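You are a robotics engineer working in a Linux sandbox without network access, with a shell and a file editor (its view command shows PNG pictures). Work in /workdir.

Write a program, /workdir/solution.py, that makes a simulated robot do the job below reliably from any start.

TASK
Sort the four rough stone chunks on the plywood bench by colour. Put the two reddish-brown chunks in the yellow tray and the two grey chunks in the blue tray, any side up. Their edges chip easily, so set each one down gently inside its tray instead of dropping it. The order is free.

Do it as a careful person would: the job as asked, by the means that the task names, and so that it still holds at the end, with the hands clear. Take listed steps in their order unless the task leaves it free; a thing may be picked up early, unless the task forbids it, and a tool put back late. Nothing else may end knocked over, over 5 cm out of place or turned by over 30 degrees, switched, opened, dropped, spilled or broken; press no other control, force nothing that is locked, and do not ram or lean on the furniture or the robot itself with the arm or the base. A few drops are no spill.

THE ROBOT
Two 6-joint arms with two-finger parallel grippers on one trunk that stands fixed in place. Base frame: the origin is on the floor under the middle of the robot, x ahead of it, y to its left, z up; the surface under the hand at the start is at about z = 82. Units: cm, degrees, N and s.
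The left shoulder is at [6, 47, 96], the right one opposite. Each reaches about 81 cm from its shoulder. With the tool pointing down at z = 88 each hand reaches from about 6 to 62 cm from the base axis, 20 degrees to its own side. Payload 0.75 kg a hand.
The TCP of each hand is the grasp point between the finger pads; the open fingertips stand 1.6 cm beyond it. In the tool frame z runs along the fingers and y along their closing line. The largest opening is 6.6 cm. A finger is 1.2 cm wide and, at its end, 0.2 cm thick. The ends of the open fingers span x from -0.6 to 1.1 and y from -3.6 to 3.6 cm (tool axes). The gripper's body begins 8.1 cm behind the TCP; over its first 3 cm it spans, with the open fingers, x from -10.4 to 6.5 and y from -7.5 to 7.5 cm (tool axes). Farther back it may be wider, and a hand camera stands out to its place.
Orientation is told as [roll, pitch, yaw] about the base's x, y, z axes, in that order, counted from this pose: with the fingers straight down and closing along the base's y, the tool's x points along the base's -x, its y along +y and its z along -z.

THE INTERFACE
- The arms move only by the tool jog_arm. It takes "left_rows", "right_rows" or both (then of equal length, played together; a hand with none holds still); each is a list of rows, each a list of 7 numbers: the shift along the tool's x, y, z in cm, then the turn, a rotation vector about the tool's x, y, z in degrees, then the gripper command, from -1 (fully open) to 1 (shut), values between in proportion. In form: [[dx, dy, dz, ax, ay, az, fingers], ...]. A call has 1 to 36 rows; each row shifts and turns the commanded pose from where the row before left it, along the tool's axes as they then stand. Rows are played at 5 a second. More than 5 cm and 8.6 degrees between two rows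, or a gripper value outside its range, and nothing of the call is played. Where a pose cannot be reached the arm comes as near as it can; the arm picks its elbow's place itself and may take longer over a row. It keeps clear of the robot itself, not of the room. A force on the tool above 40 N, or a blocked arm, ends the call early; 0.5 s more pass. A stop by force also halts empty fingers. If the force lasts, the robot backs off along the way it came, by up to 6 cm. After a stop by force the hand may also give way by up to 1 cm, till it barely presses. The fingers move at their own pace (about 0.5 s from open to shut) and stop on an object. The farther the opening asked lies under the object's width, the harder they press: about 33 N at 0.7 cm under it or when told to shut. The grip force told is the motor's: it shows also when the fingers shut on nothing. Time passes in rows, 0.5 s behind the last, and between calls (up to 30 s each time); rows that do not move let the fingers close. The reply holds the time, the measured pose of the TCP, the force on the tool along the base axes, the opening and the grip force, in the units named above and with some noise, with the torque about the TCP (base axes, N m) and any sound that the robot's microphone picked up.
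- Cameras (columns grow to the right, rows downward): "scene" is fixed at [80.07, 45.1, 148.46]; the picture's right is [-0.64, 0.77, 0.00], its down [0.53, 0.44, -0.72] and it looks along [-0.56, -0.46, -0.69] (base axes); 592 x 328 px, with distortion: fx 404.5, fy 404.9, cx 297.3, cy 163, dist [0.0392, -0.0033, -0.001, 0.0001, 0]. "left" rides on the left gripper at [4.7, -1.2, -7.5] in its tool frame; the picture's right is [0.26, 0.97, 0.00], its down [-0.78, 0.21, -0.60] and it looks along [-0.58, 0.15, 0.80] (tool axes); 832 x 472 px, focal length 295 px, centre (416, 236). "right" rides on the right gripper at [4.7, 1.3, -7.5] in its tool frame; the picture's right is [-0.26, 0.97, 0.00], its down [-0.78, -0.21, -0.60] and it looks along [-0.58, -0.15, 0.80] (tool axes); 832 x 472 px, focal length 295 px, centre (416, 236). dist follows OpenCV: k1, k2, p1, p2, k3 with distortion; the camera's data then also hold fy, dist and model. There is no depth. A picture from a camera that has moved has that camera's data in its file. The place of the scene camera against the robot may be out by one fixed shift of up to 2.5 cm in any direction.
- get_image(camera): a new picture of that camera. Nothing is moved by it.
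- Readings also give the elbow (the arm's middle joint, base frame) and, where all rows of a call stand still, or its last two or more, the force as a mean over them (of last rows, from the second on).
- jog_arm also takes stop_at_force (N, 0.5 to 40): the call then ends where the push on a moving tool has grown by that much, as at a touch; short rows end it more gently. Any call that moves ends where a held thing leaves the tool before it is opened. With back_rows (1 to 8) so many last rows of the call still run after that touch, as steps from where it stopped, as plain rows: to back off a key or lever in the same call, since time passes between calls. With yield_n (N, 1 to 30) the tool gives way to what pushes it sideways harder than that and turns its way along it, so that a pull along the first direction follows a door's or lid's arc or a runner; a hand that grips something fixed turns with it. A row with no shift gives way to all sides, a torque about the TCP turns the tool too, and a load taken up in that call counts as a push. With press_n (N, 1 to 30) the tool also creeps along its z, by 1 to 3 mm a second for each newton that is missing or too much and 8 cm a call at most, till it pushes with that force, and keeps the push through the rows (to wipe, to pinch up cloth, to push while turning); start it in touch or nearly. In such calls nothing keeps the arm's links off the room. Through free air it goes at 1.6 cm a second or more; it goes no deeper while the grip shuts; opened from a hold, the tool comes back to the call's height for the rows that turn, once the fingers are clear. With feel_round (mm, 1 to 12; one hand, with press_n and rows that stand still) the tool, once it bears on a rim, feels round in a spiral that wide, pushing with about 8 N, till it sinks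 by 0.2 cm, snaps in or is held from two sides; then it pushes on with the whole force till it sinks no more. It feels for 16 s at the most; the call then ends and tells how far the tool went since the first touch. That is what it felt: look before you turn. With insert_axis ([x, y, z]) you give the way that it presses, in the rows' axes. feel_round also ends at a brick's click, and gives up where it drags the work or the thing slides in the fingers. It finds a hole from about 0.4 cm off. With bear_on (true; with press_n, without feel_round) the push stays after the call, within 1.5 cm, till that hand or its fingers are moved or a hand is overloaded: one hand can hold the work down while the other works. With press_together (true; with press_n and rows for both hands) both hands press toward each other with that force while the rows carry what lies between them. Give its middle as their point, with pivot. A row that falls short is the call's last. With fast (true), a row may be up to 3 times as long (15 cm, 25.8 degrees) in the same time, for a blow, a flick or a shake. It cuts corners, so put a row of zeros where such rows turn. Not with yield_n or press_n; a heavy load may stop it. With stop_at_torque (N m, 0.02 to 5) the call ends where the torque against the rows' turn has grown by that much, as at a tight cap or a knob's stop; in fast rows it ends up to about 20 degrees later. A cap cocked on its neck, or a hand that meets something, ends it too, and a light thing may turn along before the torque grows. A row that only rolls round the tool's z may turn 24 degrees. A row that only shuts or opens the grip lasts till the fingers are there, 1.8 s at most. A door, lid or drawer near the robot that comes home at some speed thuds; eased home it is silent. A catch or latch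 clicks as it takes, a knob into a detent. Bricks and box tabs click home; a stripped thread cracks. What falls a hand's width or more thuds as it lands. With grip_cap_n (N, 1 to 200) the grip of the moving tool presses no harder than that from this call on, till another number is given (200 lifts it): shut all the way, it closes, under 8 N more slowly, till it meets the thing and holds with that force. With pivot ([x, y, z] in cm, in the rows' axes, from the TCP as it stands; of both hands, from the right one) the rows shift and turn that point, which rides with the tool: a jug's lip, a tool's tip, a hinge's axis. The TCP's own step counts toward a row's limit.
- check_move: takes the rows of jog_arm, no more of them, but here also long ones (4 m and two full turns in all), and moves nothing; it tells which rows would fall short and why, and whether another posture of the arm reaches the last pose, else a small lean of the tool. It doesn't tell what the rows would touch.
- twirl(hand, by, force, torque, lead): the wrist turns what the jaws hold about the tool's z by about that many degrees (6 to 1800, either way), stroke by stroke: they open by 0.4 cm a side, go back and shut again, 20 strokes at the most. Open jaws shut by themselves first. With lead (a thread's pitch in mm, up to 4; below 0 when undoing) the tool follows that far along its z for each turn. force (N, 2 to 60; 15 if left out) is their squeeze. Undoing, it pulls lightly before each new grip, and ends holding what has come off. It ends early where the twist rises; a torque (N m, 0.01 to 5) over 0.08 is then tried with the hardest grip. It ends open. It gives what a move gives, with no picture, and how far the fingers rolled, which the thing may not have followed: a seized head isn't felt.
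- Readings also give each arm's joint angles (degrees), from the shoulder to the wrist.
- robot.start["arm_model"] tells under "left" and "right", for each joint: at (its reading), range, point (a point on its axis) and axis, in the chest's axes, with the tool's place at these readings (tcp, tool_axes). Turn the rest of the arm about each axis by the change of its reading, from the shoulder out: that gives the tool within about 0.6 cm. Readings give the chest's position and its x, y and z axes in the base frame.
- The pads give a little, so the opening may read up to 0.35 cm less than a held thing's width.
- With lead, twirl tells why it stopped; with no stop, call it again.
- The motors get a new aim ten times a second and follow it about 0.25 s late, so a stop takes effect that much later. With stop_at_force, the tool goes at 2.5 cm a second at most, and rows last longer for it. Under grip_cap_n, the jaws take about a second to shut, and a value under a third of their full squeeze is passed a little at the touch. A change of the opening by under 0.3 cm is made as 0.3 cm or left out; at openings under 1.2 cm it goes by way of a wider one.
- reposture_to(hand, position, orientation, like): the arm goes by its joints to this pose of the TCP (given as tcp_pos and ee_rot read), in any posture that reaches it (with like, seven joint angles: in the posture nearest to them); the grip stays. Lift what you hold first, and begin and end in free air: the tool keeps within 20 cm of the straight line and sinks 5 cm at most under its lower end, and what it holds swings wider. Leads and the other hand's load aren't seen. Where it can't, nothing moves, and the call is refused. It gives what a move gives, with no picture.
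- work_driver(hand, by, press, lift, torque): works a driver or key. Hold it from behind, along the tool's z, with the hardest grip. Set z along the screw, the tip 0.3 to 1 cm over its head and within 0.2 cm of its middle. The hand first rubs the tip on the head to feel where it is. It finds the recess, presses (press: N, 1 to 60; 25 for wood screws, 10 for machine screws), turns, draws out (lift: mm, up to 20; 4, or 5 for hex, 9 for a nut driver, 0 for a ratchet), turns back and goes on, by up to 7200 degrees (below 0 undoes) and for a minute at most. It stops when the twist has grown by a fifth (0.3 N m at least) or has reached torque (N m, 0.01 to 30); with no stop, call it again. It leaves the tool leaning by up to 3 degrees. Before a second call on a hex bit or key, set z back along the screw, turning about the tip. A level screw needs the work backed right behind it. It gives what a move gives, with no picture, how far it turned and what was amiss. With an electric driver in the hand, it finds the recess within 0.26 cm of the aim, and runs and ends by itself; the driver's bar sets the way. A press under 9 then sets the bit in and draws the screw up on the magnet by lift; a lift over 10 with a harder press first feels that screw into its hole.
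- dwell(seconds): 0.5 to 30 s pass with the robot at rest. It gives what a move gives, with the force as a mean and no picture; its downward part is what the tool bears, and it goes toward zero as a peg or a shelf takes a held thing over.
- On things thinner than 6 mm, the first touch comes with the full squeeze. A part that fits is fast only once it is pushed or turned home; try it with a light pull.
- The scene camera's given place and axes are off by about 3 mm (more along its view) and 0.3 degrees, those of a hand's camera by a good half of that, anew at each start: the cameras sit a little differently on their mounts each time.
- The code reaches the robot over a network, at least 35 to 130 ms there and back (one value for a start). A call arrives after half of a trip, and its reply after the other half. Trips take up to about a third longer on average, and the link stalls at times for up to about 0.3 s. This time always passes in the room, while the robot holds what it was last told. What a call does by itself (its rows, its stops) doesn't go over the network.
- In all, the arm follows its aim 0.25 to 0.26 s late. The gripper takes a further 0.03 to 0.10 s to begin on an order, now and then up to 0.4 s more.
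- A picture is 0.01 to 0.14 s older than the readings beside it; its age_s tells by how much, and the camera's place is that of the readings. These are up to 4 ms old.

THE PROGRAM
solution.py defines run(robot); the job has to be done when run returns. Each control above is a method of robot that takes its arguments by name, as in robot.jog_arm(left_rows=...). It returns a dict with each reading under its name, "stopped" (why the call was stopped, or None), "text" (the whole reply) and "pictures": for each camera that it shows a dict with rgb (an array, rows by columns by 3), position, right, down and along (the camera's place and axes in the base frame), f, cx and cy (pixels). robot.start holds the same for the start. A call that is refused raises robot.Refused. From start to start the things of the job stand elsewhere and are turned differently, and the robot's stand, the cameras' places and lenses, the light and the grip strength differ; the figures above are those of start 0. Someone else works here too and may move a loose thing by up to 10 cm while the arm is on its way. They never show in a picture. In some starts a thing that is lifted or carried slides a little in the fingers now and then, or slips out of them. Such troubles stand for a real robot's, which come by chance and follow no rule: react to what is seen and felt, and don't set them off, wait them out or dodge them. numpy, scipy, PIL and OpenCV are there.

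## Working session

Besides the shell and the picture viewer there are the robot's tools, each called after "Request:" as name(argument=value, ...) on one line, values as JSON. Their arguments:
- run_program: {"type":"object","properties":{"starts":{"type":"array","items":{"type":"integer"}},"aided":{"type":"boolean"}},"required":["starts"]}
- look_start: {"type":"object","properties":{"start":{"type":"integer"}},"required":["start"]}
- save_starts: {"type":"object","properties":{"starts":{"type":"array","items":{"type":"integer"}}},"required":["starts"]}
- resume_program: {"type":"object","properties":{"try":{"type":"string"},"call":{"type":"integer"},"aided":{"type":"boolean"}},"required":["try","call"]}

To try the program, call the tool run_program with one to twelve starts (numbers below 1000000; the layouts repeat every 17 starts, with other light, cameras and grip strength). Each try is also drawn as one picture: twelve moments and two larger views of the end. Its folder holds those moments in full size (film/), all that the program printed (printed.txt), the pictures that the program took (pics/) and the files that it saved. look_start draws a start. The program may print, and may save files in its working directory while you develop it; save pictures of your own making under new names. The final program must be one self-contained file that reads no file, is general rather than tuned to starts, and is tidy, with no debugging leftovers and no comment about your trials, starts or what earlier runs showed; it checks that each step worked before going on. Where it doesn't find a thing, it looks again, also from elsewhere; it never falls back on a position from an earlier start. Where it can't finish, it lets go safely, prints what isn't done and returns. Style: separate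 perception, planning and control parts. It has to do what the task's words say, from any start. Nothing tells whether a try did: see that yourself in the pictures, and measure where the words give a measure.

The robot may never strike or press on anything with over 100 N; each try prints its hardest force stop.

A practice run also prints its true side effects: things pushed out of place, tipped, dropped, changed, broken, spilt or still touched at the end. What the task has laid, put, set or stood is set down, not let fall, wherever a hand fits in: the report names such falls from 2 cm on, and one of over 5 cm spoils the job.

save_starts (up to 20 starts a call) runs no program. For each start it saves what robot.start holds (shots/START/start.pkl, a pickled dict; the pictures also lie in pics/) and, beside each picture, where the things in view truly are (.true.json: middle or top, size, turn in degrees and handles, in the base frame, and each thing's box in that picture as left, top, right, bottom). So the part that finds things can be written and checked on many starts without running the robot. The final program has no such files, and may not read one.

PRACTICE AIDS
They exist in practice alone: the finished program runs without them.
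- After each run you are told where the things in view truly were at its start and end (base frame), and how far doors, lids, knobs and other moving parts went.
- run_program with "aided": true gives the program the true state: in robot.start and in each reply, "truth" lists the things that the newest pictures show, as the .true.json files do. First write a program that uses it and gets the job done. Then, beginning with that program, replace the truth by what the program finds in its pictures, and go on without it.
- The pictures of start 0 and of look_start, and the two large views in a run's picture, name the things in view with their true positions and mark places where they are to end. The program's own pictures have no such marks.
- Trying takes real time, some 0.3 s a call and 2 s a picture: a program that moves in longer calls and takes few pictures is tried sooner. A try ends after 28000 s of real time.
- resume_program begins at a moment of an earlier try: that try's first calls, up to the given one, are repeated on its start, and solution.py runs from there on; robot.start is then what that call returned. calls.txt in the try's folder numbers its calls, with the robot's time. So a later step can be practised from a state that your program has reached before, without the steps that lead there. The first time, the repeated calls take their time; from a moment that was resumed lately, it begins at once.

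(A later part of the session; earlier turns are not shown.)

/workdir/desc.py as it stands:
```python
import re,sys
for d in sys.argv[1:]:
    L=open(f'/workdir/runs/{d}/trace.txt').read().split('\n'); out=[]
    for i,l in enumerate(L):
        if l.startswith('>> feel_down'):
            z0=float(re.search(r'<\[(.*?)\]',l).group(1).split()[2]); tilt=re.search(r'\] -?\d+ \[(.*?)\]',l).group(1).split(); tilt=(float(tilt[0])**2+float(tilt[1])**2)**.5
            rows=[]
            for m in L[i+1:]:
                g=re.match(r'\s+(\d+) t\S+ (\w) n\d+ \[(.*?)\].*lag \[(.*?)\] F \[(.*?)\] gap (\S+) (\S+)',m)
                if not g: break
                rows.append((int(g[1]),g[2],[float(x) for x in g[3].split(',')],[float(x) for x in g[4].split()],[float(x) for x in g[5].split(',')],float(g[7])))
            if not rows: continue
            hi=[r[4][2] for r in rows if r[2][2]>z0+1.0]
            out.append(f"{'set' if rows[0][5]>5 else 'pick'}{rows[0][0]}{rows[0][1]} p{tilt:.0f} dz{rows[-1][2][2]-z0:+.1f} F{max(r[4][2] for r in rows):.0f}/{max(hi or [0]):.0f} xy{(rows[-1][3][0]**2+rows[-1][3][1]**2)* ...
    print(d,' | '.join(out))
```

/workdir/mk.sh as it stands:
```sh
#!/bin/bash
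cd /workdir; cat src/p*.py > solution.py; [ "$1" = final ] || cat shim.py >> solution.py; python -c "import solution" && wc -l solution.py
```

```bash
cd /workdir && for f in runs/031_*/trace.txt; do echo == $f; awk '/n2 .* gap [345]\.[0-9]+ [123][0-9]\./{c=4} c>0 && /^  [0-9]+ t|!!|>>/{print substr($0,1,150); c--}' $f | grep -v '>>' ; done; python3 desc.py 031_start10223 031_start10213 031_start10220 031_start10224
```

```text
== runs/031_start10213/trace.txt
  25 t31.6 r n2 [34.84, 2.14, 84.01] [1.5, -3.1, 65.9] lag [-0.04  0.23  0.58] F [-14.1, -21.2, -0.1] gap 4.56 33.1 
  26 t33.6 r n4 [34.67, 1.8, 87.2] [1.9, -0.7, 66.1] lag [-0.21 -0.11 -1.9 ] F [7.1, 10.9, 2.1] gap 0.0 25.7 stopped in row 4 (right hand): the held t
!! the chunk slipped out of the fingers
  46 t52.4 r n2 [34.15, 1.11, 84.02] [2.0, -0.2, 60.3] lag [0.11 0.19 0.95] F [-7.9, -13.5, 3.7] gap 4.37 32.7 
  47 t54.0 r n5 [33.8, 0.47, 87.0] [2.2, 2.8, 60.5] lag [-0.24 -0.45 -2.1 ] F [-0.5, -1.2, -9.4] gap 4.37 32.6 
  48 t55.5 r n5 [38.55, 0.53, 91.44] [1.6, -6.7, 60.2] lag [-0.49 -0.39 -2.06] F [5.5, 7.8, -5.8] gap 4.33 31.3 
  55 t63.8 r n2 [42.91, -19.63, 91.54] [1.0, 2.1, 10.4] lag [-0.08 -0.28  0.54] F [-8.0, -5.5, -0.4] gap 4.29 30.5 
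  56 t64.6 r n1 [43.02, -19.53, 90.78] [1.1, 1.8, 10.4] lag [ 0.03 -0.18  0.78] F [2.4, 0.7, 4.9] gap 4.29 30.5 
  57 t65.3 r n1 [43.1, -19.49, 89.87] [1.1, 1.7, 10.4] lag [ 0.11 -0.14  0.87] F [2.0, 2.5, 4.2] gap 4.29 30.6 
  58 t66.1 r n1 [43.2, -19.41, 88.8] [1.1, 1.8, 10.3] lag [ 0.21 -0.06  0.8 ] F [2.0, 1.0, 4.3] gap 4.29 30.3 
  91 t95.0 r n2 [45.6, -4.54, 83.96] [3.6, -4.2, 5.4] lag [0.06 0.16 1.15] F [-7.9, -7.5, 6.0] gap 4.84 33.0 
  92 t97.0 r n7 [45.56, -4.75, 91.49] [4.1, -4.9, 5.5] lag [ 0.02 -0.05 -2.01] F [7.8, 7.4, -6.0] gap 4.84 32.5 
  93 t99.2 r n8 [33.53, -20.96, 95.91] [0.0, -2.1, 13.0] lag [-0.05  0.32 -0.59] F [12.0, 12.7, 0.1] gap 4.84 32.8 
  99 t105.9 r n2 [36.57, -20.18, 91.34] [-1.3, -2.3, 9.0] lag [-0.04  0.08  0.34] F [-1.3, -3.2, 0.1] gap 4.76 31.3 
  100 t106.7 r n1 [36.74, -20.04, 90.81] [-1.1, -2.6, 9.1] lag [0.13 0.22 0.81] F [1.7, 1.4, 5.4] gap 4.76 31.4 
  101 t107.5 r n1 [36.66, -20.1, 89.81] [-1.1, -2.6, 9.1] lag [0.05 0.16 0.81] F [1.8, 1.9, 5.0] gap 4.76 31.1 
  102 t108.3 r n1 [36.71, -20.05, 88.86] [-1.2, -2.6, 9.2] lag [0.1  0.21 0.86] F [2.1, 1.1, 4.7] gap 4.76 31.5 
  138 t142.2 l n2 [36.9, 13.34, 83.69] [-1.7, 2.8, -1.0] lag [ 0.34 -0.07  0.29] F [1.8, -2.9, 8.1] gap 4.1 32.8 
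  139 t143.6 l n4 [36.22, 13.85, 87.16] [0.0, 4.9, -0.4] lag [-0.34  0.44 -1.94] F [-1.7, 2.0, -11.0] gap 4.1 33.2 
  140 t145.3 l n4 [39.48, 13.48, 92.65] [-1.2, 3.8, -0.5] lag [-0.17  0.07 -0.85] F [8.2, -8.0, 3.5] gap 0.0 26.0 stopped in row 4 (left hand): the he
!! the chunk slipped out of the fingers
  160 t165.0 l n2 [45.22, 7.81, 83.9] [-2.7, 2.2, -15.7] lag [-0.03 -0.14  0.66] F [-6.1, 6.3, 4.2] gap 3.94 32.7 
  161 t167.1 l n7 [45.0, 8.24, 91.17] [-2.9, 2.4, -16.0] lag [-0.25  0.29 -2.33] F [-0.8, -0.2, -8.8] gap 3.94 32.8 
  162 t170.2 l n13 [35.43, 40.06, 96.33] [-1.0, -0.3, -56.1] lag [ 0.03 -0.24 -0.17] F [15.1, -4.1, 0.2] gap 3.94 33.0 
  168 t175.9 l n2 [40.1, 33.43, 91.12] [-3.0, -1.3, -57.0] lag [-0.17  0.25  0.12] F [-12.6, 4.6, -2.8] gap 3.94 32.9 
  169 t176.7 l n1 [40.42, 33.33, 90.59] [-2.6, -1.8, -57.1] lag [0.15 0.15 0.59] F [3.8, -0.4, 6.3] gap 3.94 32.4 
  170 t177.4 l n1 [40.43, 33.22, 89.56] [-2.6, -1.8, -57.1] lag [0.16 0.04 0.56] F [3.1, -1.1, 6.3] gap 3.94 32.5 
  171 t178.2 l n1 [40.43, 33.14, 88.52] [-2.7, -1.8, -57.1] lag [ 0.16 -0.04  0.52] F [3.3, -1.3, 5.6] gap 3.94 32.6 
  206 t207.4 l n2 [40.79, 18.84, 83.76] [-3.9, 1.3, -28.2] lag [ 0.09 -0.19  0.55] F [7.3, -5.5, 8.2] gap 4.06 32.2 
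  207 t209.4 l n7 [40.16, 19.18, 92.03] [-3.6, 4.0, -28.2] lag [-0.54  0.15 -1.47] F [-2.2, 1.6, -9.7] gap 4.17 33.0 
  208 t211.7 l n9 [35.3, 40.15, 96.41] [-0.7, -0.2, -56.0] lag [-0.06 -0.23 -0.09] F [14.9, -4.9, -0.8] gap 4.17 33.0 
  212 t215.6 l n2 [36.64, 38.49, 91.04] [-2.7, -1.7, -54.0] lag [-0.4   0.1   0.04] F [-13.5, 2.1, -4.0] gap 4.17 32.9 
  213 t216.4 l n1 [37.03, 38.38, 90.49] [-2.5, -2.0, -53.9] lag [-0.01 -0.01  0.49] F [2.0, 2.0, 6.5] gap 4.17 33.0 
  214 t217.1 l n1 [37.13, 38.34, 89.57] [-2.4, -2.1, -53.9] lag [ 0.09 -0.05  0.57] F [3.0, -1.1, 5.7] gap 4.17 33.0 
  215 t217.9 l n1 [37.19, 38.34, 88.58] [-2.4, -2.1, -53.9] lag [ 0.15 -0.05  0.58] F [2.4, -0.6, 6.3] gap 4.17 32.8 
== runs/031_start10220/trace.txt
  29 t35.7 r n2 [42.53, -2.9, 83.9] [3.1, -2.8, 33.4] lag [0.27 0.17 0.98] F [0.2, -0.4, 9.3] gap 4.79 32.9 
  30 t37.8 r n7 [42.22, -3.12, 91.03] [3.1, -2.2, 33.6] lag [-0.04 -0.05 -2.47] F [9.3, 11.7, -5.7] gap 4.79 33.5 
  31 t40.4 r n10 [36.17, -25.45, 95.8] [0.7, 0.7, 58.3] lag [ 0.27  0.57 -0.7 ] F [13.7, 11.2, -0.5] gap 4.79 32.9 
  37 t46.8 r n2 [40.79, -18.38, 91.34] [2.1, 0.6, 56.7] lag [-0.04  0.29  0.34] F [5.9, 5.3, 4.0] gap 4.79 32.6 
  38 t47.6 r n1 [40.89, -18.34, 90.71] [2.0, 0.1, 56.6] lag [0.06 0.33 0.71] F [2.4, 1.9, 5.4] gap 4.79 32.8 
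  39 t48.4 r n1 [40.92, -18.29, 89.77] [2.0, 0.1, 56.5] lag [0.09 0.38 0.77] F [1.9, 2.7, 4.6] gap 4.79 33.0 
  40 t49.3 r n1 [41.03, -18.36, 88.7] [2.0, 0.1, 56.4] lag [0.2  0.31 0.7 ] F [1.9, 2.5, 5.4] gap 4.79 33.3 
  74 t81.0 r n2 [34.46, -7.01, 83.82] [2.5, -0.9, 73.9] lag [0.4  0.13 0.96] F [8.1, 8.9, 12.1] gap 4.83 33.1 
  75 t82.7 r n5 [33.89, -7.63, 87.23] [3.8, 2.1, 74.1] lag [-0.17 -0.49 -1.87] F [-0.7, -1.3, -10.4] gap 4.83 32.6 
  76 t84.3 r n5 [38.89, -7.13, 93.92] [3.1, -0.2, 74.0] lag [-0.17  0.01  0.42] F [-17.1, -19.6, -6.5] gap 4.83 32.8 
  83 t94.1 r n2 [37.53, -23.54, 91.05] [2.6, -0.8, 96.6] lag [0.13 0.02 0.05] F [7.8, 6.4, 0.3] gap 4.83 32.4 
  84 t95.1 r n1 [37.64, -23.44, 90.73] [1.9, -1.3, 96.5] lag [0.24 0.12 0.73] F [1.8, 2.8, 5.6] gap 4.83 32.4 
  85 t96.0 r n1 [37.64, -23.47, 89.86] [1.8, -1.4, 96.6] lag [0.24 0.09 0.86] F [2.0, 2.9, 5.8] gap 4.83 32.9 
  86 t96.8 r n1 [37.66, -23.42, 88.84] [1.8, -1.4, 96.5] lag [0.26 0.14 0.84] F [1.8, 1.7, 6.5] gap 4.83 33.2 
  120 t132.9 l n2 [33.52, -0.08, 83.91] [-0.7, -0.3, 0.4] lag [ 0.13 -0.2   0.79] F [6.1, -9.2, 8.5] gap 4.22 33.5 
  121 t134.3 l n4 [33.22, 0.46, 86.78] [2.2, 1.4, 0.4] lag [-0.17  0.34 -2.32] F [0.4, 0.0, -9.2] gap 4.22 33.2 
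  122 t136.0 l n5 [38.1, 0.24, 91.55] [-3.1, -2.0, 0.4] lag [-0.29  0.12 -1.95] F [-3.7, 3.5, -8.4] gap 4.22 32.8 
  129 t145.0 l n2 [42.57, 23.91, 91.2] [-0.5, 0.2, -5.3] lag [-0.15  0.05  0.2 ] F [-14.6, 8.3, -2.9] gap 4.22 33.1 
  130 t145.8 l n1 [42.83, 23.71, 90.65] [-0.8, -0.2, -5.6] lag [ 0.11 -0.15  0.65] F [2.3, -1.8, 4.8] gap 4.22 33.1 
  131 t146.6 l n1 [42.83, 23.67, 89.67] [-0.9, -0.3, -5.8] lag [ 0.11 -0.19  0.67] F [1.7, -1.9, 4.9] gap 4.22 32.7 
  132 t147.5 l n1 [42.79, 23.72, 88.71] [-0.9, -0.3, -5.7] lag [ 0.07 -0.14  0.71] F [2.1, -1.5, 6.8] gap 4.22 32.7 
  165 t178.3 l n2 [45.65, 7.46, 83.87] [-0.6, -0.5, 3.0] lag [0.14 0.01 0.72] F [-3.2, 1.5, 7.0] gap 3.95 33.5 
  166 t180.3 l n7 [45.32, 7.76, 91.07] [-0.3, -0.2, 3.0] lag [-0.19  0.31 -2.43] F [0.0, -0.9, -11.0] gap 3.95 32.8 
  167 t182.6 l n8 [34.3, 24.59, 95.68] [0.4, 1.0, -4.8] lag [ 0.2  -0.   -0.82] F [13.0, -11.3, -0.1] gap 3.95 32.6 
  171 t186.4 l n2 [36.81, 24.45, 91.04] [-0.6, 0.1, -5.6] lag [-0.08  0.06  0.04] F [-12.4, 9.0, -2.6] gap 3.95 32.6 
  172 t187.2 l n1 [37.02, 24.29, 90.42] [-0.8, -0.1, -5.6] lag [ 0.13 -0.1   0.42] F [1.1, -1.2, 5.1] gap 3.95 32.6 
  173 t188.0 l n1 [37.07, 24.25, 89.5] [-0.8, -0.2, -5.5] lag [ 0.18 -0.14  0.5 ] F [1.8, -0.9, 4.8] gap 3.95 32.3 
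  174 t188.9 l n1 [37.07, 24.26, 88.56] [-0.8, -0.1, -5.6] lag [ 0.18 -0.13  0.56] F [1.5, -1.7, 5.6] gap 3.95 33.0 
== runs/031_start10223/trace.txt
  25 t32.2 l n2 [43.02, 12.07, 83.87] [1.0, 0.8, -127.7] lag [ 0.27 -0.05  0.65] F [2.4, -0.9, 6.5] gap 4.4 24.1 
  26 t33.6 l n4 [42.53, 12.54, 87.05] [-2.0, 1.1, -127.7] lag [-0.22  0.42 -2.05] F [1.3, 0.4, -9.8] gap 4.4 23.4 
  27 t34.9 l n4 [44.14, 12.19, 91.88] [-1.4, 1.1, -127.7] lag [-0.2   0.07 -1.62] F [-4.9, 3.1, -9.1] gap 4.4 23.4 
  34 t42.9 l n2 [43.72, 26.96, 91.13] [0.4, 1.1, -112.2] lag [-0.14  0.03  0.13] F [-14.8, 7.6, -3.9] gap 4.4 23.2 
  35 t43.7 l n1 [43.98, 26.82, 90.76] [0.9, 1.0, -112.2] lag [ 0.12 -0.11  0.76] F [1.6, -0.8, 5.8] gap 4.4 23.5 
  36 t44.4 l n1 [43.99, 26.79, 89.76] [0.9, 1.0, -112.3] lag [ 0.13 -0.14  0.76] F [1.5, -1.2, 3.7] gap 4.4 23.6 
  37 t45.2 l n1 [44.02, 26.81, 88.7] [0.9, 1.0, -112.3] lag [ 0.16 -0.12  0.7 ] F [1.9, -1.3, 5.1] gap 4.37 24.0 
  70 t73.5 l n2 [50.63, 12.67, 83.9] [0.7, -0.8, -37.5] lag [ 0.26 -0.21  0.61] F [-0.5, 0.1, 7.9] gap 4.85 24.2 
  71 t75.4 l n7 [50.3, 12.95, 91.11] [0.9, -0.4, -37.4] lag [-0.07  0.07 -2.39] F [-0.2, 0.0, -9.7] gap 4.85 23.7 
  72 t78.4 l n12 [47.25, 34.64, 95.31] [-1.3, -0.6, -114.9] lag [ 0.13 -0.32 -1.19] F [18.8, -5.9, 0.1] gap 4.85 24.4 
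  78 t85.5 l n2 [45.98, 32.3, 90.7] [-0.1, 0.5, -153.0] lag [-0.05 -0.04 -0.3 ] F [3.4, 0.0, -0.9] gap 4.85 23.7 
  79 t86.2 l n1 [46.11, 32.25, 90.48] [0.4, 1.0, -153.0] lag [ 0.08 -0.09  0.48] F [-2.1, 1.1, 3.5] gap 4.85 23.9 
  80 t87.0 l n1 [46.22, 32.19, 89.6] [0.5, 1.1, -153.0] lag [ 0.19 -0.15  0.6 ] F [3.1, -0.3, 5.9] gap 4.85 24.0 
  81 t87.7 l n1 [46.17, 32.2, 88.6] [0.5, 1.0, -153.1] lag [ 0.14 -0.14  0.6 ] F [2.8, 0.5, 4.5] gap 4.85 24.0 
  114 t120.5 r n2 [41.46, 2.08, 83.97] [2.3, -11.9, 72.7] lag [0.11 0.06 0.65] F [2.3, 2.6, 6.3] gap 4.51 24.4 
  115 t121.9 r n4 [41.04, 1.59, 86.43] [2.8, -10.9, 72.8] lag [-0.31 -0.43 -2.67] F [2.4, 0.2, -9.9] gap 4.51 23.7 
  116 t123.5 r n5 [45.31, 1.85, 90.93] [-1.2, -21.0, 73.2] lag [-0.22 -0.17 -2.57] F [12.8, 14.7, -4.5] gap 4.51 23.7 
  123 t131.9 r n2 [46.51, -12.71, 91.37] [3.1, -8.7, 31.6] lag [-0.18  0.09  0.37] F [-15.2, -11.5, -3.2] gap 4.51 23.8 
  124 t132.7 r n1 [46.65, -12.61, 90.81] [3.1, -9.1, 31.6] lag [-0.04  0.19  0.81] F [0.9, 2.9, 5.3] gap 4.51 23.8 
  125 t133.4 r n1 [46.73, -12.55, 89.84] [3.1, -9.1, 31.6] lag [0.04 0.25 0.84] F [0.6, 1.6, 6.1] gap 4.51 23.7 
  126 t134.2 r n1 [46.69, -12.6, 88.79] [3.1, -9.1, 31.6] lag [-0.    0.2   0.79] F [0.7, 1.2, 4.2] gap 4.51 23.8 
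  162 t169.2 l n2 [55.59, 5.98, 84.2] [0.4, -24.5, -9.5] lag [-0.03 -0.09  0.4 ] F [-16.2, 15.6, 1.6] gap 4.37 23.7 
  163 t171.0 l n6 [55.42, 6.15, 90.81] [-1.4, -27.5, -9.1] lag [-0.2   0.08 -2.69] F [9.0, -8.5, -7.0] gap 4.37 24.1 
  164 t172.9 l n7 [40.75, 2.17, 91.45] [1.7, -22.5, -23.0] lag [ 0.15  0.21 -2.05] F [14.3, -21.0, -2.2] gap 4.33 23.9 
  165 t174.1 l n2 [40.7, 2.11, 90.36] [0.9, -23.6, -22.6] lag [ 0.1   0.15 -0.64] F [8.5, -12.0, 0.6] gap 4.33 23.7 
  166 t175.0 l n2 [40.69, 2.11, 90.34] [0.9, -23.6, -22.6] lag [ 0.09  0.15 -0.66] F [6.5, -11.0, 1.4] gap 4.33 24.0 
  167 t175.8 l n1 [40.73, 2.07, 90.02] [0.5, -24.1, -22.5] lag [0.13 0.11 0.02] F [4.8, -7.2, 3.2] gap 4.33 24.0 
  168 t176.5 l n1 [40.79, 1.94, 89.67] [0.0, -24.7, -22.3] lag [ 0.19 -0.02  0.67] F [1.6, -2.7, 4.5] gap 4.33 23.7 
  169 t177.3 l n1 [40.83, 1.9, 88.74] [0.1, -24.7, -22.4] lag [ 0.23 -0.06  0.74] F [1.7, -1.7, 5.2] gap 4.33 23.8 
  200 t208.8 r n2 [41.38, 1.93, 84.05] [2.0, -12.3, 78.7] lag [0.06 0.04 0.59] F [-12.6, -16.6, 3.0] gap 4.85 24.0 
  201 t210.2 r n4 [41.14, 1.67, 86.57] [2.5, -11.2, 78.9] lag [-0.18 -0.22 -2.53] F [-0.3, 1.2, -8.1] gap 4.85 24.2 
  202 t211.7 r n5 [45.51, 1.98, 91.11] [-2.7, -21.5, 79.5] lag [-0.2   0.09 -2.39] F [21.5, 25.1, -0.4] gap 4.85 24.0 
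  207 t218.1 r n2 [40.99, -16.28, 91.22] [1.9, -9.4, 28.8] lag [-0.23  0.15  0.22] F [-12.0, -9.7, -2.0] gap 4.81 23.5 
  209 t220.9 r n2 [41.03, -16.28, 91.22] [2.1, -9.4, 29.0] lag [-0.19  0.05  0.22] F [-7.0, -6.9, -1.1] gap 4.81 23.1 
  210 t221.6 r n1 [41.25, -16.13, 90.67] [2.2, -9.9, 29.0] lag [0.03 0.2  0.67] F [0.4, 0.4, 5.8] gap 4.81 23.5 
  211 t222.4 r n1 [41.26, -16.12, 89.71] [2.2, -9.9, 29.1] lag [0.04 0.21 0.71] F [1.1, 1.8, 4.5] gap 4.81 23.3 
  212 t223.1 r n1 [41.21, -16.15, 88.68] [2.1, -9.9, 29.1] lag [-0.01  0.18  0.68] F [1.6, 1.5, 5.3] gap 4.81 23.1 
== runs/031_start10224/trace.txt
  30 t35.3 r n2 [47.16, -5.83, 84.02] [2.6, -6.0, -2.7] lag [0.09 0.23 0.74] F [-14.3, -12.7, 2.8] gap 4.98 33.0 
  31 t37.2 r n7 [46.89, -6.37, 90.96] [2.5, -6.0, -3.0] lag [-0.18 -0.31 -2.54] F [-2.1, -0.5, -9.8] gap 4.98 32.9 
  32 t39.6 r n9 [32.97, -24.64, 95.92] [-0.1, -5.1, 3.6] lag [ 0.04 -0.06 -0.58] F [12.2, 12.3, 0.5] gap 4.98 32.6 
  38 t45.4 r n2 [42.28, -23.97, 91.22] [1.9, -6.4, 4.0] lag [-0.16 -0.24  0.22] F [-10.7, -7.8, -1.4] gap 4.97 33.2 
  39 t46.1 r n1 [42.54, -23.74, 90.66] [2.1, -6.7, 4.2] lag [ 0.1  -0.01  0.66] F [0.3, -0.6, 4.8] gap 4.97 33.2 
  40 t46.9 r n1 [42.63, -23.6, 89.79] [2.2, -7.0, 4.3] lag [0.19 0.13 0.79] F [3.8, 1.3, 5.8] gap 4.97 33.0 
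  41 t47.7 r n1 [42.59, -23.59, 88.81] [2.2, -6.9, 4.4] lag [0.15 0.14 0.81] F [3.6, 1.3, 5.6] gap 4.97 32.5 
  75 t77.6 r n2 [34.53, 4.5, 84.06] [0.1, -8.2, 91.2] lag [0.24 0.19 0.88] F [-8.0, -13.9, 5.4] gap 5.04 33.1 
  76 t78.9 r n4 [34.15, 3.83, 86.43] [1.5, -6.0, 91.3] lag [-0.14 -0.48 -2.67] F [-2.5, -4.2, -11.3] gap 5.04 32.7 
  77 t80.5 r n5 [39.16, 3.99, 90.97] [-4.8, -15.3, 91.6] lag [-0.13 -0.32 -2.53] F [9.9, 14.4, -4.1] gap 5.04 32.8 
  82 t87.7 r n2 [35.66, -24.49, 91.25] [1.8, -6.2, 2.9] lag [-0.54 -0.25  0.25] F [-9.7, -7.9, 0.1] gap 4.83 33.0 
  84 t90.5 r n2 [35.88, -24.36, 91.25] [1.9, -6.3, 3.5] lag [-0.39 -0.15  0.25] F [-13.6, -9.1, -2.8] gap 4.83 32.9 
  85 t91.2 r n1 [36.24, -24.07, 90.59] [2.2, -6.7, 3.5] lag [-0.03  0.14  0.59] F [0.0, 1.1, 5.3] gap 4.83 32.9 
  86 t92.0 r n1 [36.39, -24.06, 89.64] [2.4, -6.8, 3.4] lag [0.12 0.15 0.64] F [2.1, 1.8, 6.4] gap 4.83 32.7 
  87 t92.8 r n1 [36.42, -24.0, 88.63] [2.4, -6.7, 3.5] lag [0.15 0.21 0.63] F [3.2, 1.1, 5.9] gap 4.83 32.7 
  120 t121.8 l n2 [42.8, 16.07, 83.94] [-2.4, 0.7, -29.0] lag [ 0.37 -0.23  0.78] F [5.0, -3.1, 9.0] gap 4.68 33.4 
  121 t123.7 l n7 [42.24, 16.49, 91.69] [-2.1, 3.7, -29.0] lag [-0.19  0.19 -1.81] F [-0.3, 1.4, -10.4] gap 4.67 33.3 
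  122 t125.9 l n8 [36.75, 34.15, 95.99] [-0.7, 0.5, -55.5] lag [ 0.11 -0.07 -0.51] F [15.0, -7.2, 0.9] gap 4.67 32.9 
  128 t131.8 l n2 [41.56, 27.23, 91.4] [-3.5, -0.2, -56.9] lag [0.12 0.06 0.4 ] F [-14.1, 8.0, -3.8] gap 4.67 33.2 
  129 t132.5 l n1 [41.85, 27.07, 90.91] [-3.2, -0.7, -57.0] lag [ 0.41 -0.1   0.91] F [2.3, -0.8, 5.5] gap 4.67 33.3 
  130 t133.3 l n1 [41.85, 27.06, 89.74] [-3.3, -0.7, -57.0] lag [ 0.41 -0.11  0.74] F [3.4, -0.8, 5.8] gap 4.67 32.5 
  131 t134.1 l n1 [41.74, 27.03, 88.8] [-3.2, -0.7, -57.0] lag [ 0.3  -0.14  0.8 ] F [3.2, -0.9, 6.2] gap 4.67 33.0 
  164 t162.2 l n2 [34.54, 12.21, 83.95] [-2.1, 1.4, -33.6] lag [ 0.49 -0.31  0.75] F [-1.1, 1.9, 6.0] gap 5.27 33.0 
  165 t163.6 l n4 [33.95, 12.86, 87.48] [-1.3, 4.6, -33.7] lag [-0.1   0.34 -1.62] F [-0.5, 1.7, -11.5] gap 5.27 32.7 
  166 t165.2 l n5 [38.79, 12.47, 93.37] [-2.1, 2.1, -33.6] lag [-0.26 -0.05 -0.13] F [10.7, -9.9, 3.6] gap 0.0 25.0 stopped in row 5 (left hand): the 
!! the chunk slipped out of the fingers
  187 t184.3 l n2 [44.97, 6.97, 83.97] [-0.5, -1.5, -111.8] lag [ 0.17 -0.23  0.94] F [-8.2, 9.6, 4.3] gap 3.54 32.9 
  188 t186.3 l n7 [44.59, 7.25, 91.37] [-0.9, -1.7, -112.1] lag [-0.21  0.05 -2.13] F [5.7, -5.9, -7.3] gap 3.51 33.2 
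  189 t189.1 l n11 [36.49, 34.04, 96.13] [-0.7, 0.0, -56.1] lag [-0.05 -0.23 -0.37] F [14.9, -7.6, -1.2] gap 3.43 32.2 
  193 t192.6 l n2 [37.92, 32.2, 91.26] [-3.2, -0.3, -54.2] lag [-0.39 -0.04  0.26] F [-14.0, 4.5, -2.9] gap 3.43 33.1 
  194 t193.3 l n1 [38.26, 32.05, 90.69] [-3.0, -0.7, -54.2] lag [-0.05 -0.19  0.69] F [1.7, -1.5, 6.2] gap 3.43 33.0 
  195 t194.1 l n1 [38.36, 32.02, 89.73] [-3.0, -0.7, -54.1] lag [ 0.05 -0.22  0.73] F [1.4, -1.0, 5.1] gap 3.43 33.0 
  196 t194.8 l n1 [38.41, 32.01, 88.81] [-3.0, -0.8, -54.1] lag [ 0.1  -0.23  0.81] F [2.5, -0.3, 5.6] gap 3.43 32.9 
031_start10223 pick15l p1 dz+0.4 F6/6 xy0.3 | set34l p1 dz-0.0 F14/6 xy0.5 | pick60l p1 dz+0.4 F7/7 xy0.3 | set78l p1 dz+0.0 F12/6 xy0.4 | pick104r p10 dz+0.3 F4/4 xy0.1 | set123r p9 dz-0.1 F11/6 xy0.3 | pick152l p25 dz+0.4 F4/4 xy0.2 | set166l p24 dz-0.0 F10/5 xy0.4 | pick190r p11 dz+0.4 F5/5 xy0.1 | set209r p9 dz-0.2 F14/6 xy0.4
031_start10213 pick16r p2 dz+0.4 F6/6 xy0.2 | pick36r p2 dz+0.4 F6/6 xy0.2 | set55r p2 dz+0.3 F18/5 xy0.4 | pick80r p2 dz+0.3 F9/7 xy0.2 | set99r p3 dz+0.0 F18/6 xy0.4 | pick127l p4 dz+0.1 F7/7 xy0.3 | pick150l p4 dz+0.4 F7/7 xy0.1 | set168l p3 dz+0.1 F15/6 xy0.4 | pick196l p4 dz+0.2 F6/6 xy0.1 | set212l p3 dz+0.0 F27/7 xy0.5
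031_start10220 pick18r p2 dz+0.3 F8/7 xy0.3 | set37r p2 dz+0.0 F14/7 xy0.4 | pick63r p3 dz+0.2 F9/7 xy0.3 | set83r p3 dz-0.1 F16/6 xy0.5 | pick110l p0 dz+0.4 F6/6 xy0.3 | set129l p0 dz-0.1 F15/7 xy0.3 | pick155l p0 dz+0.4 F7/7 xy0.2 | set171l p1 dz-0.1 F18/6 xy0.3
031_start10224 pick20r p6 dz+0.4 F7/7 xy0.3 | set38r p7 dz-0.1 F18/7 xy0.5 | pick64r p8 dz+0.4 F10/7 xy0.4 | set84r p6 dz+0.1 F16/6 xy0.5 | pick110l p3 dz+0.5 F6/6 xy0.5 | set128l p4 dz-0.1 F17/6 xy0.6 | pick154l p3 dz+0.4 F7/7 xy0.5 | pick177l p3 dz+0.4 F7/7 xy0.3 | set193l p3 dz-0.3 F23/6 xy0.7
```

View /workdir/runs/031_start10224/film.png

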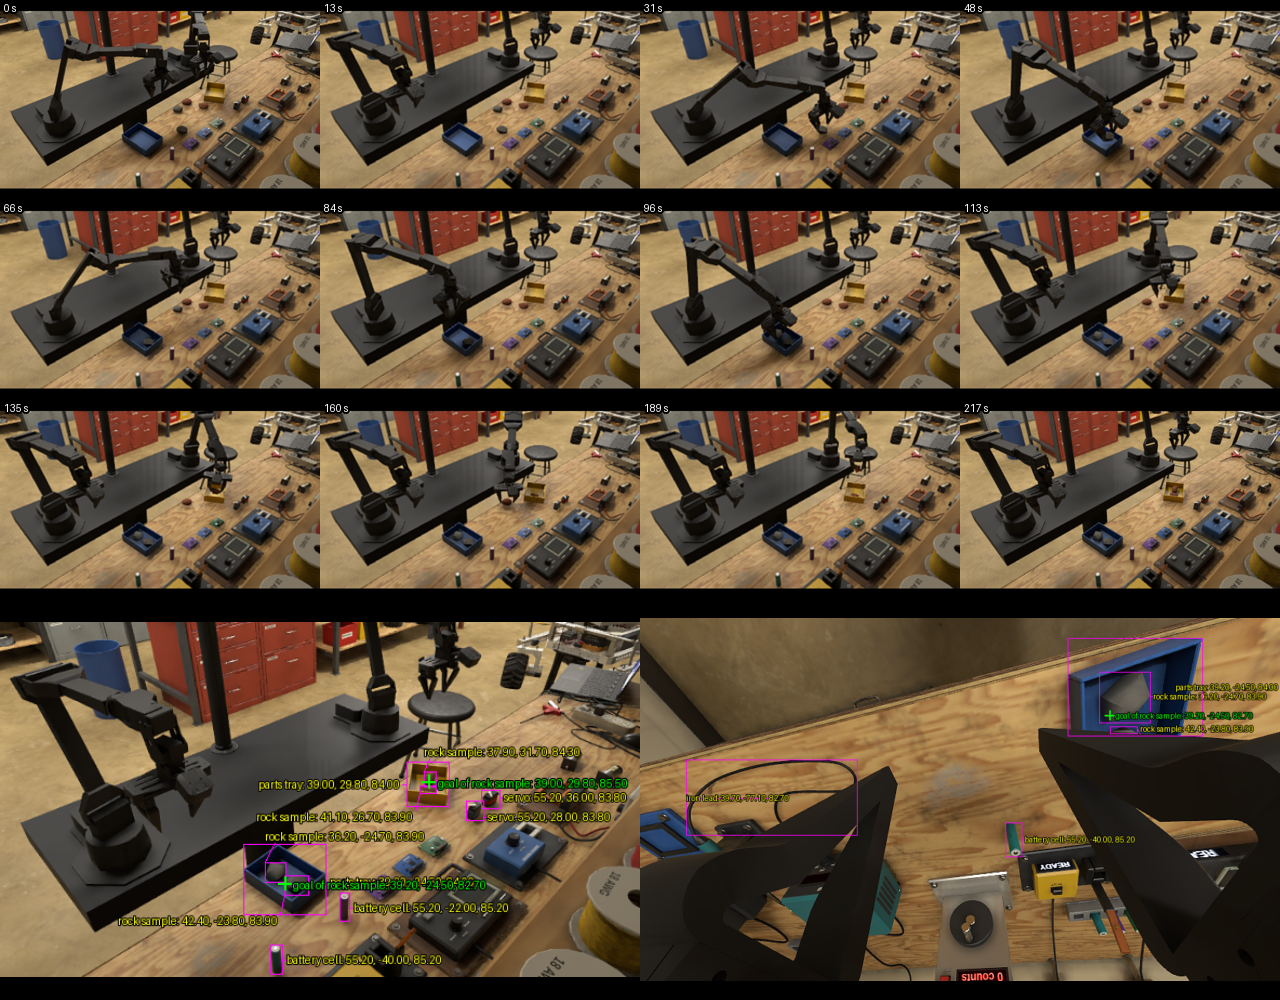

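```bash
cd /workdir && ./mk.sh final && cp solution.py final_v4.py && grep -nE "open\(|pickle|truth|import " solution.py; awk 'length>120' solution.py | wc -l; python3 -m pyflakes solution.py 2>&1 | head
```

```text
1254 solution.py
9:import itertools
10:from contextlib import suppress
11:from dataclasses import dataclass, replace
12:from functools import partial
14:import cv2
15:import numpy as np
16:from scipy.optimize import least_squares
17:from scipy.spatial.transform import Rotation
0
python3.13: No module named pyflakes
```

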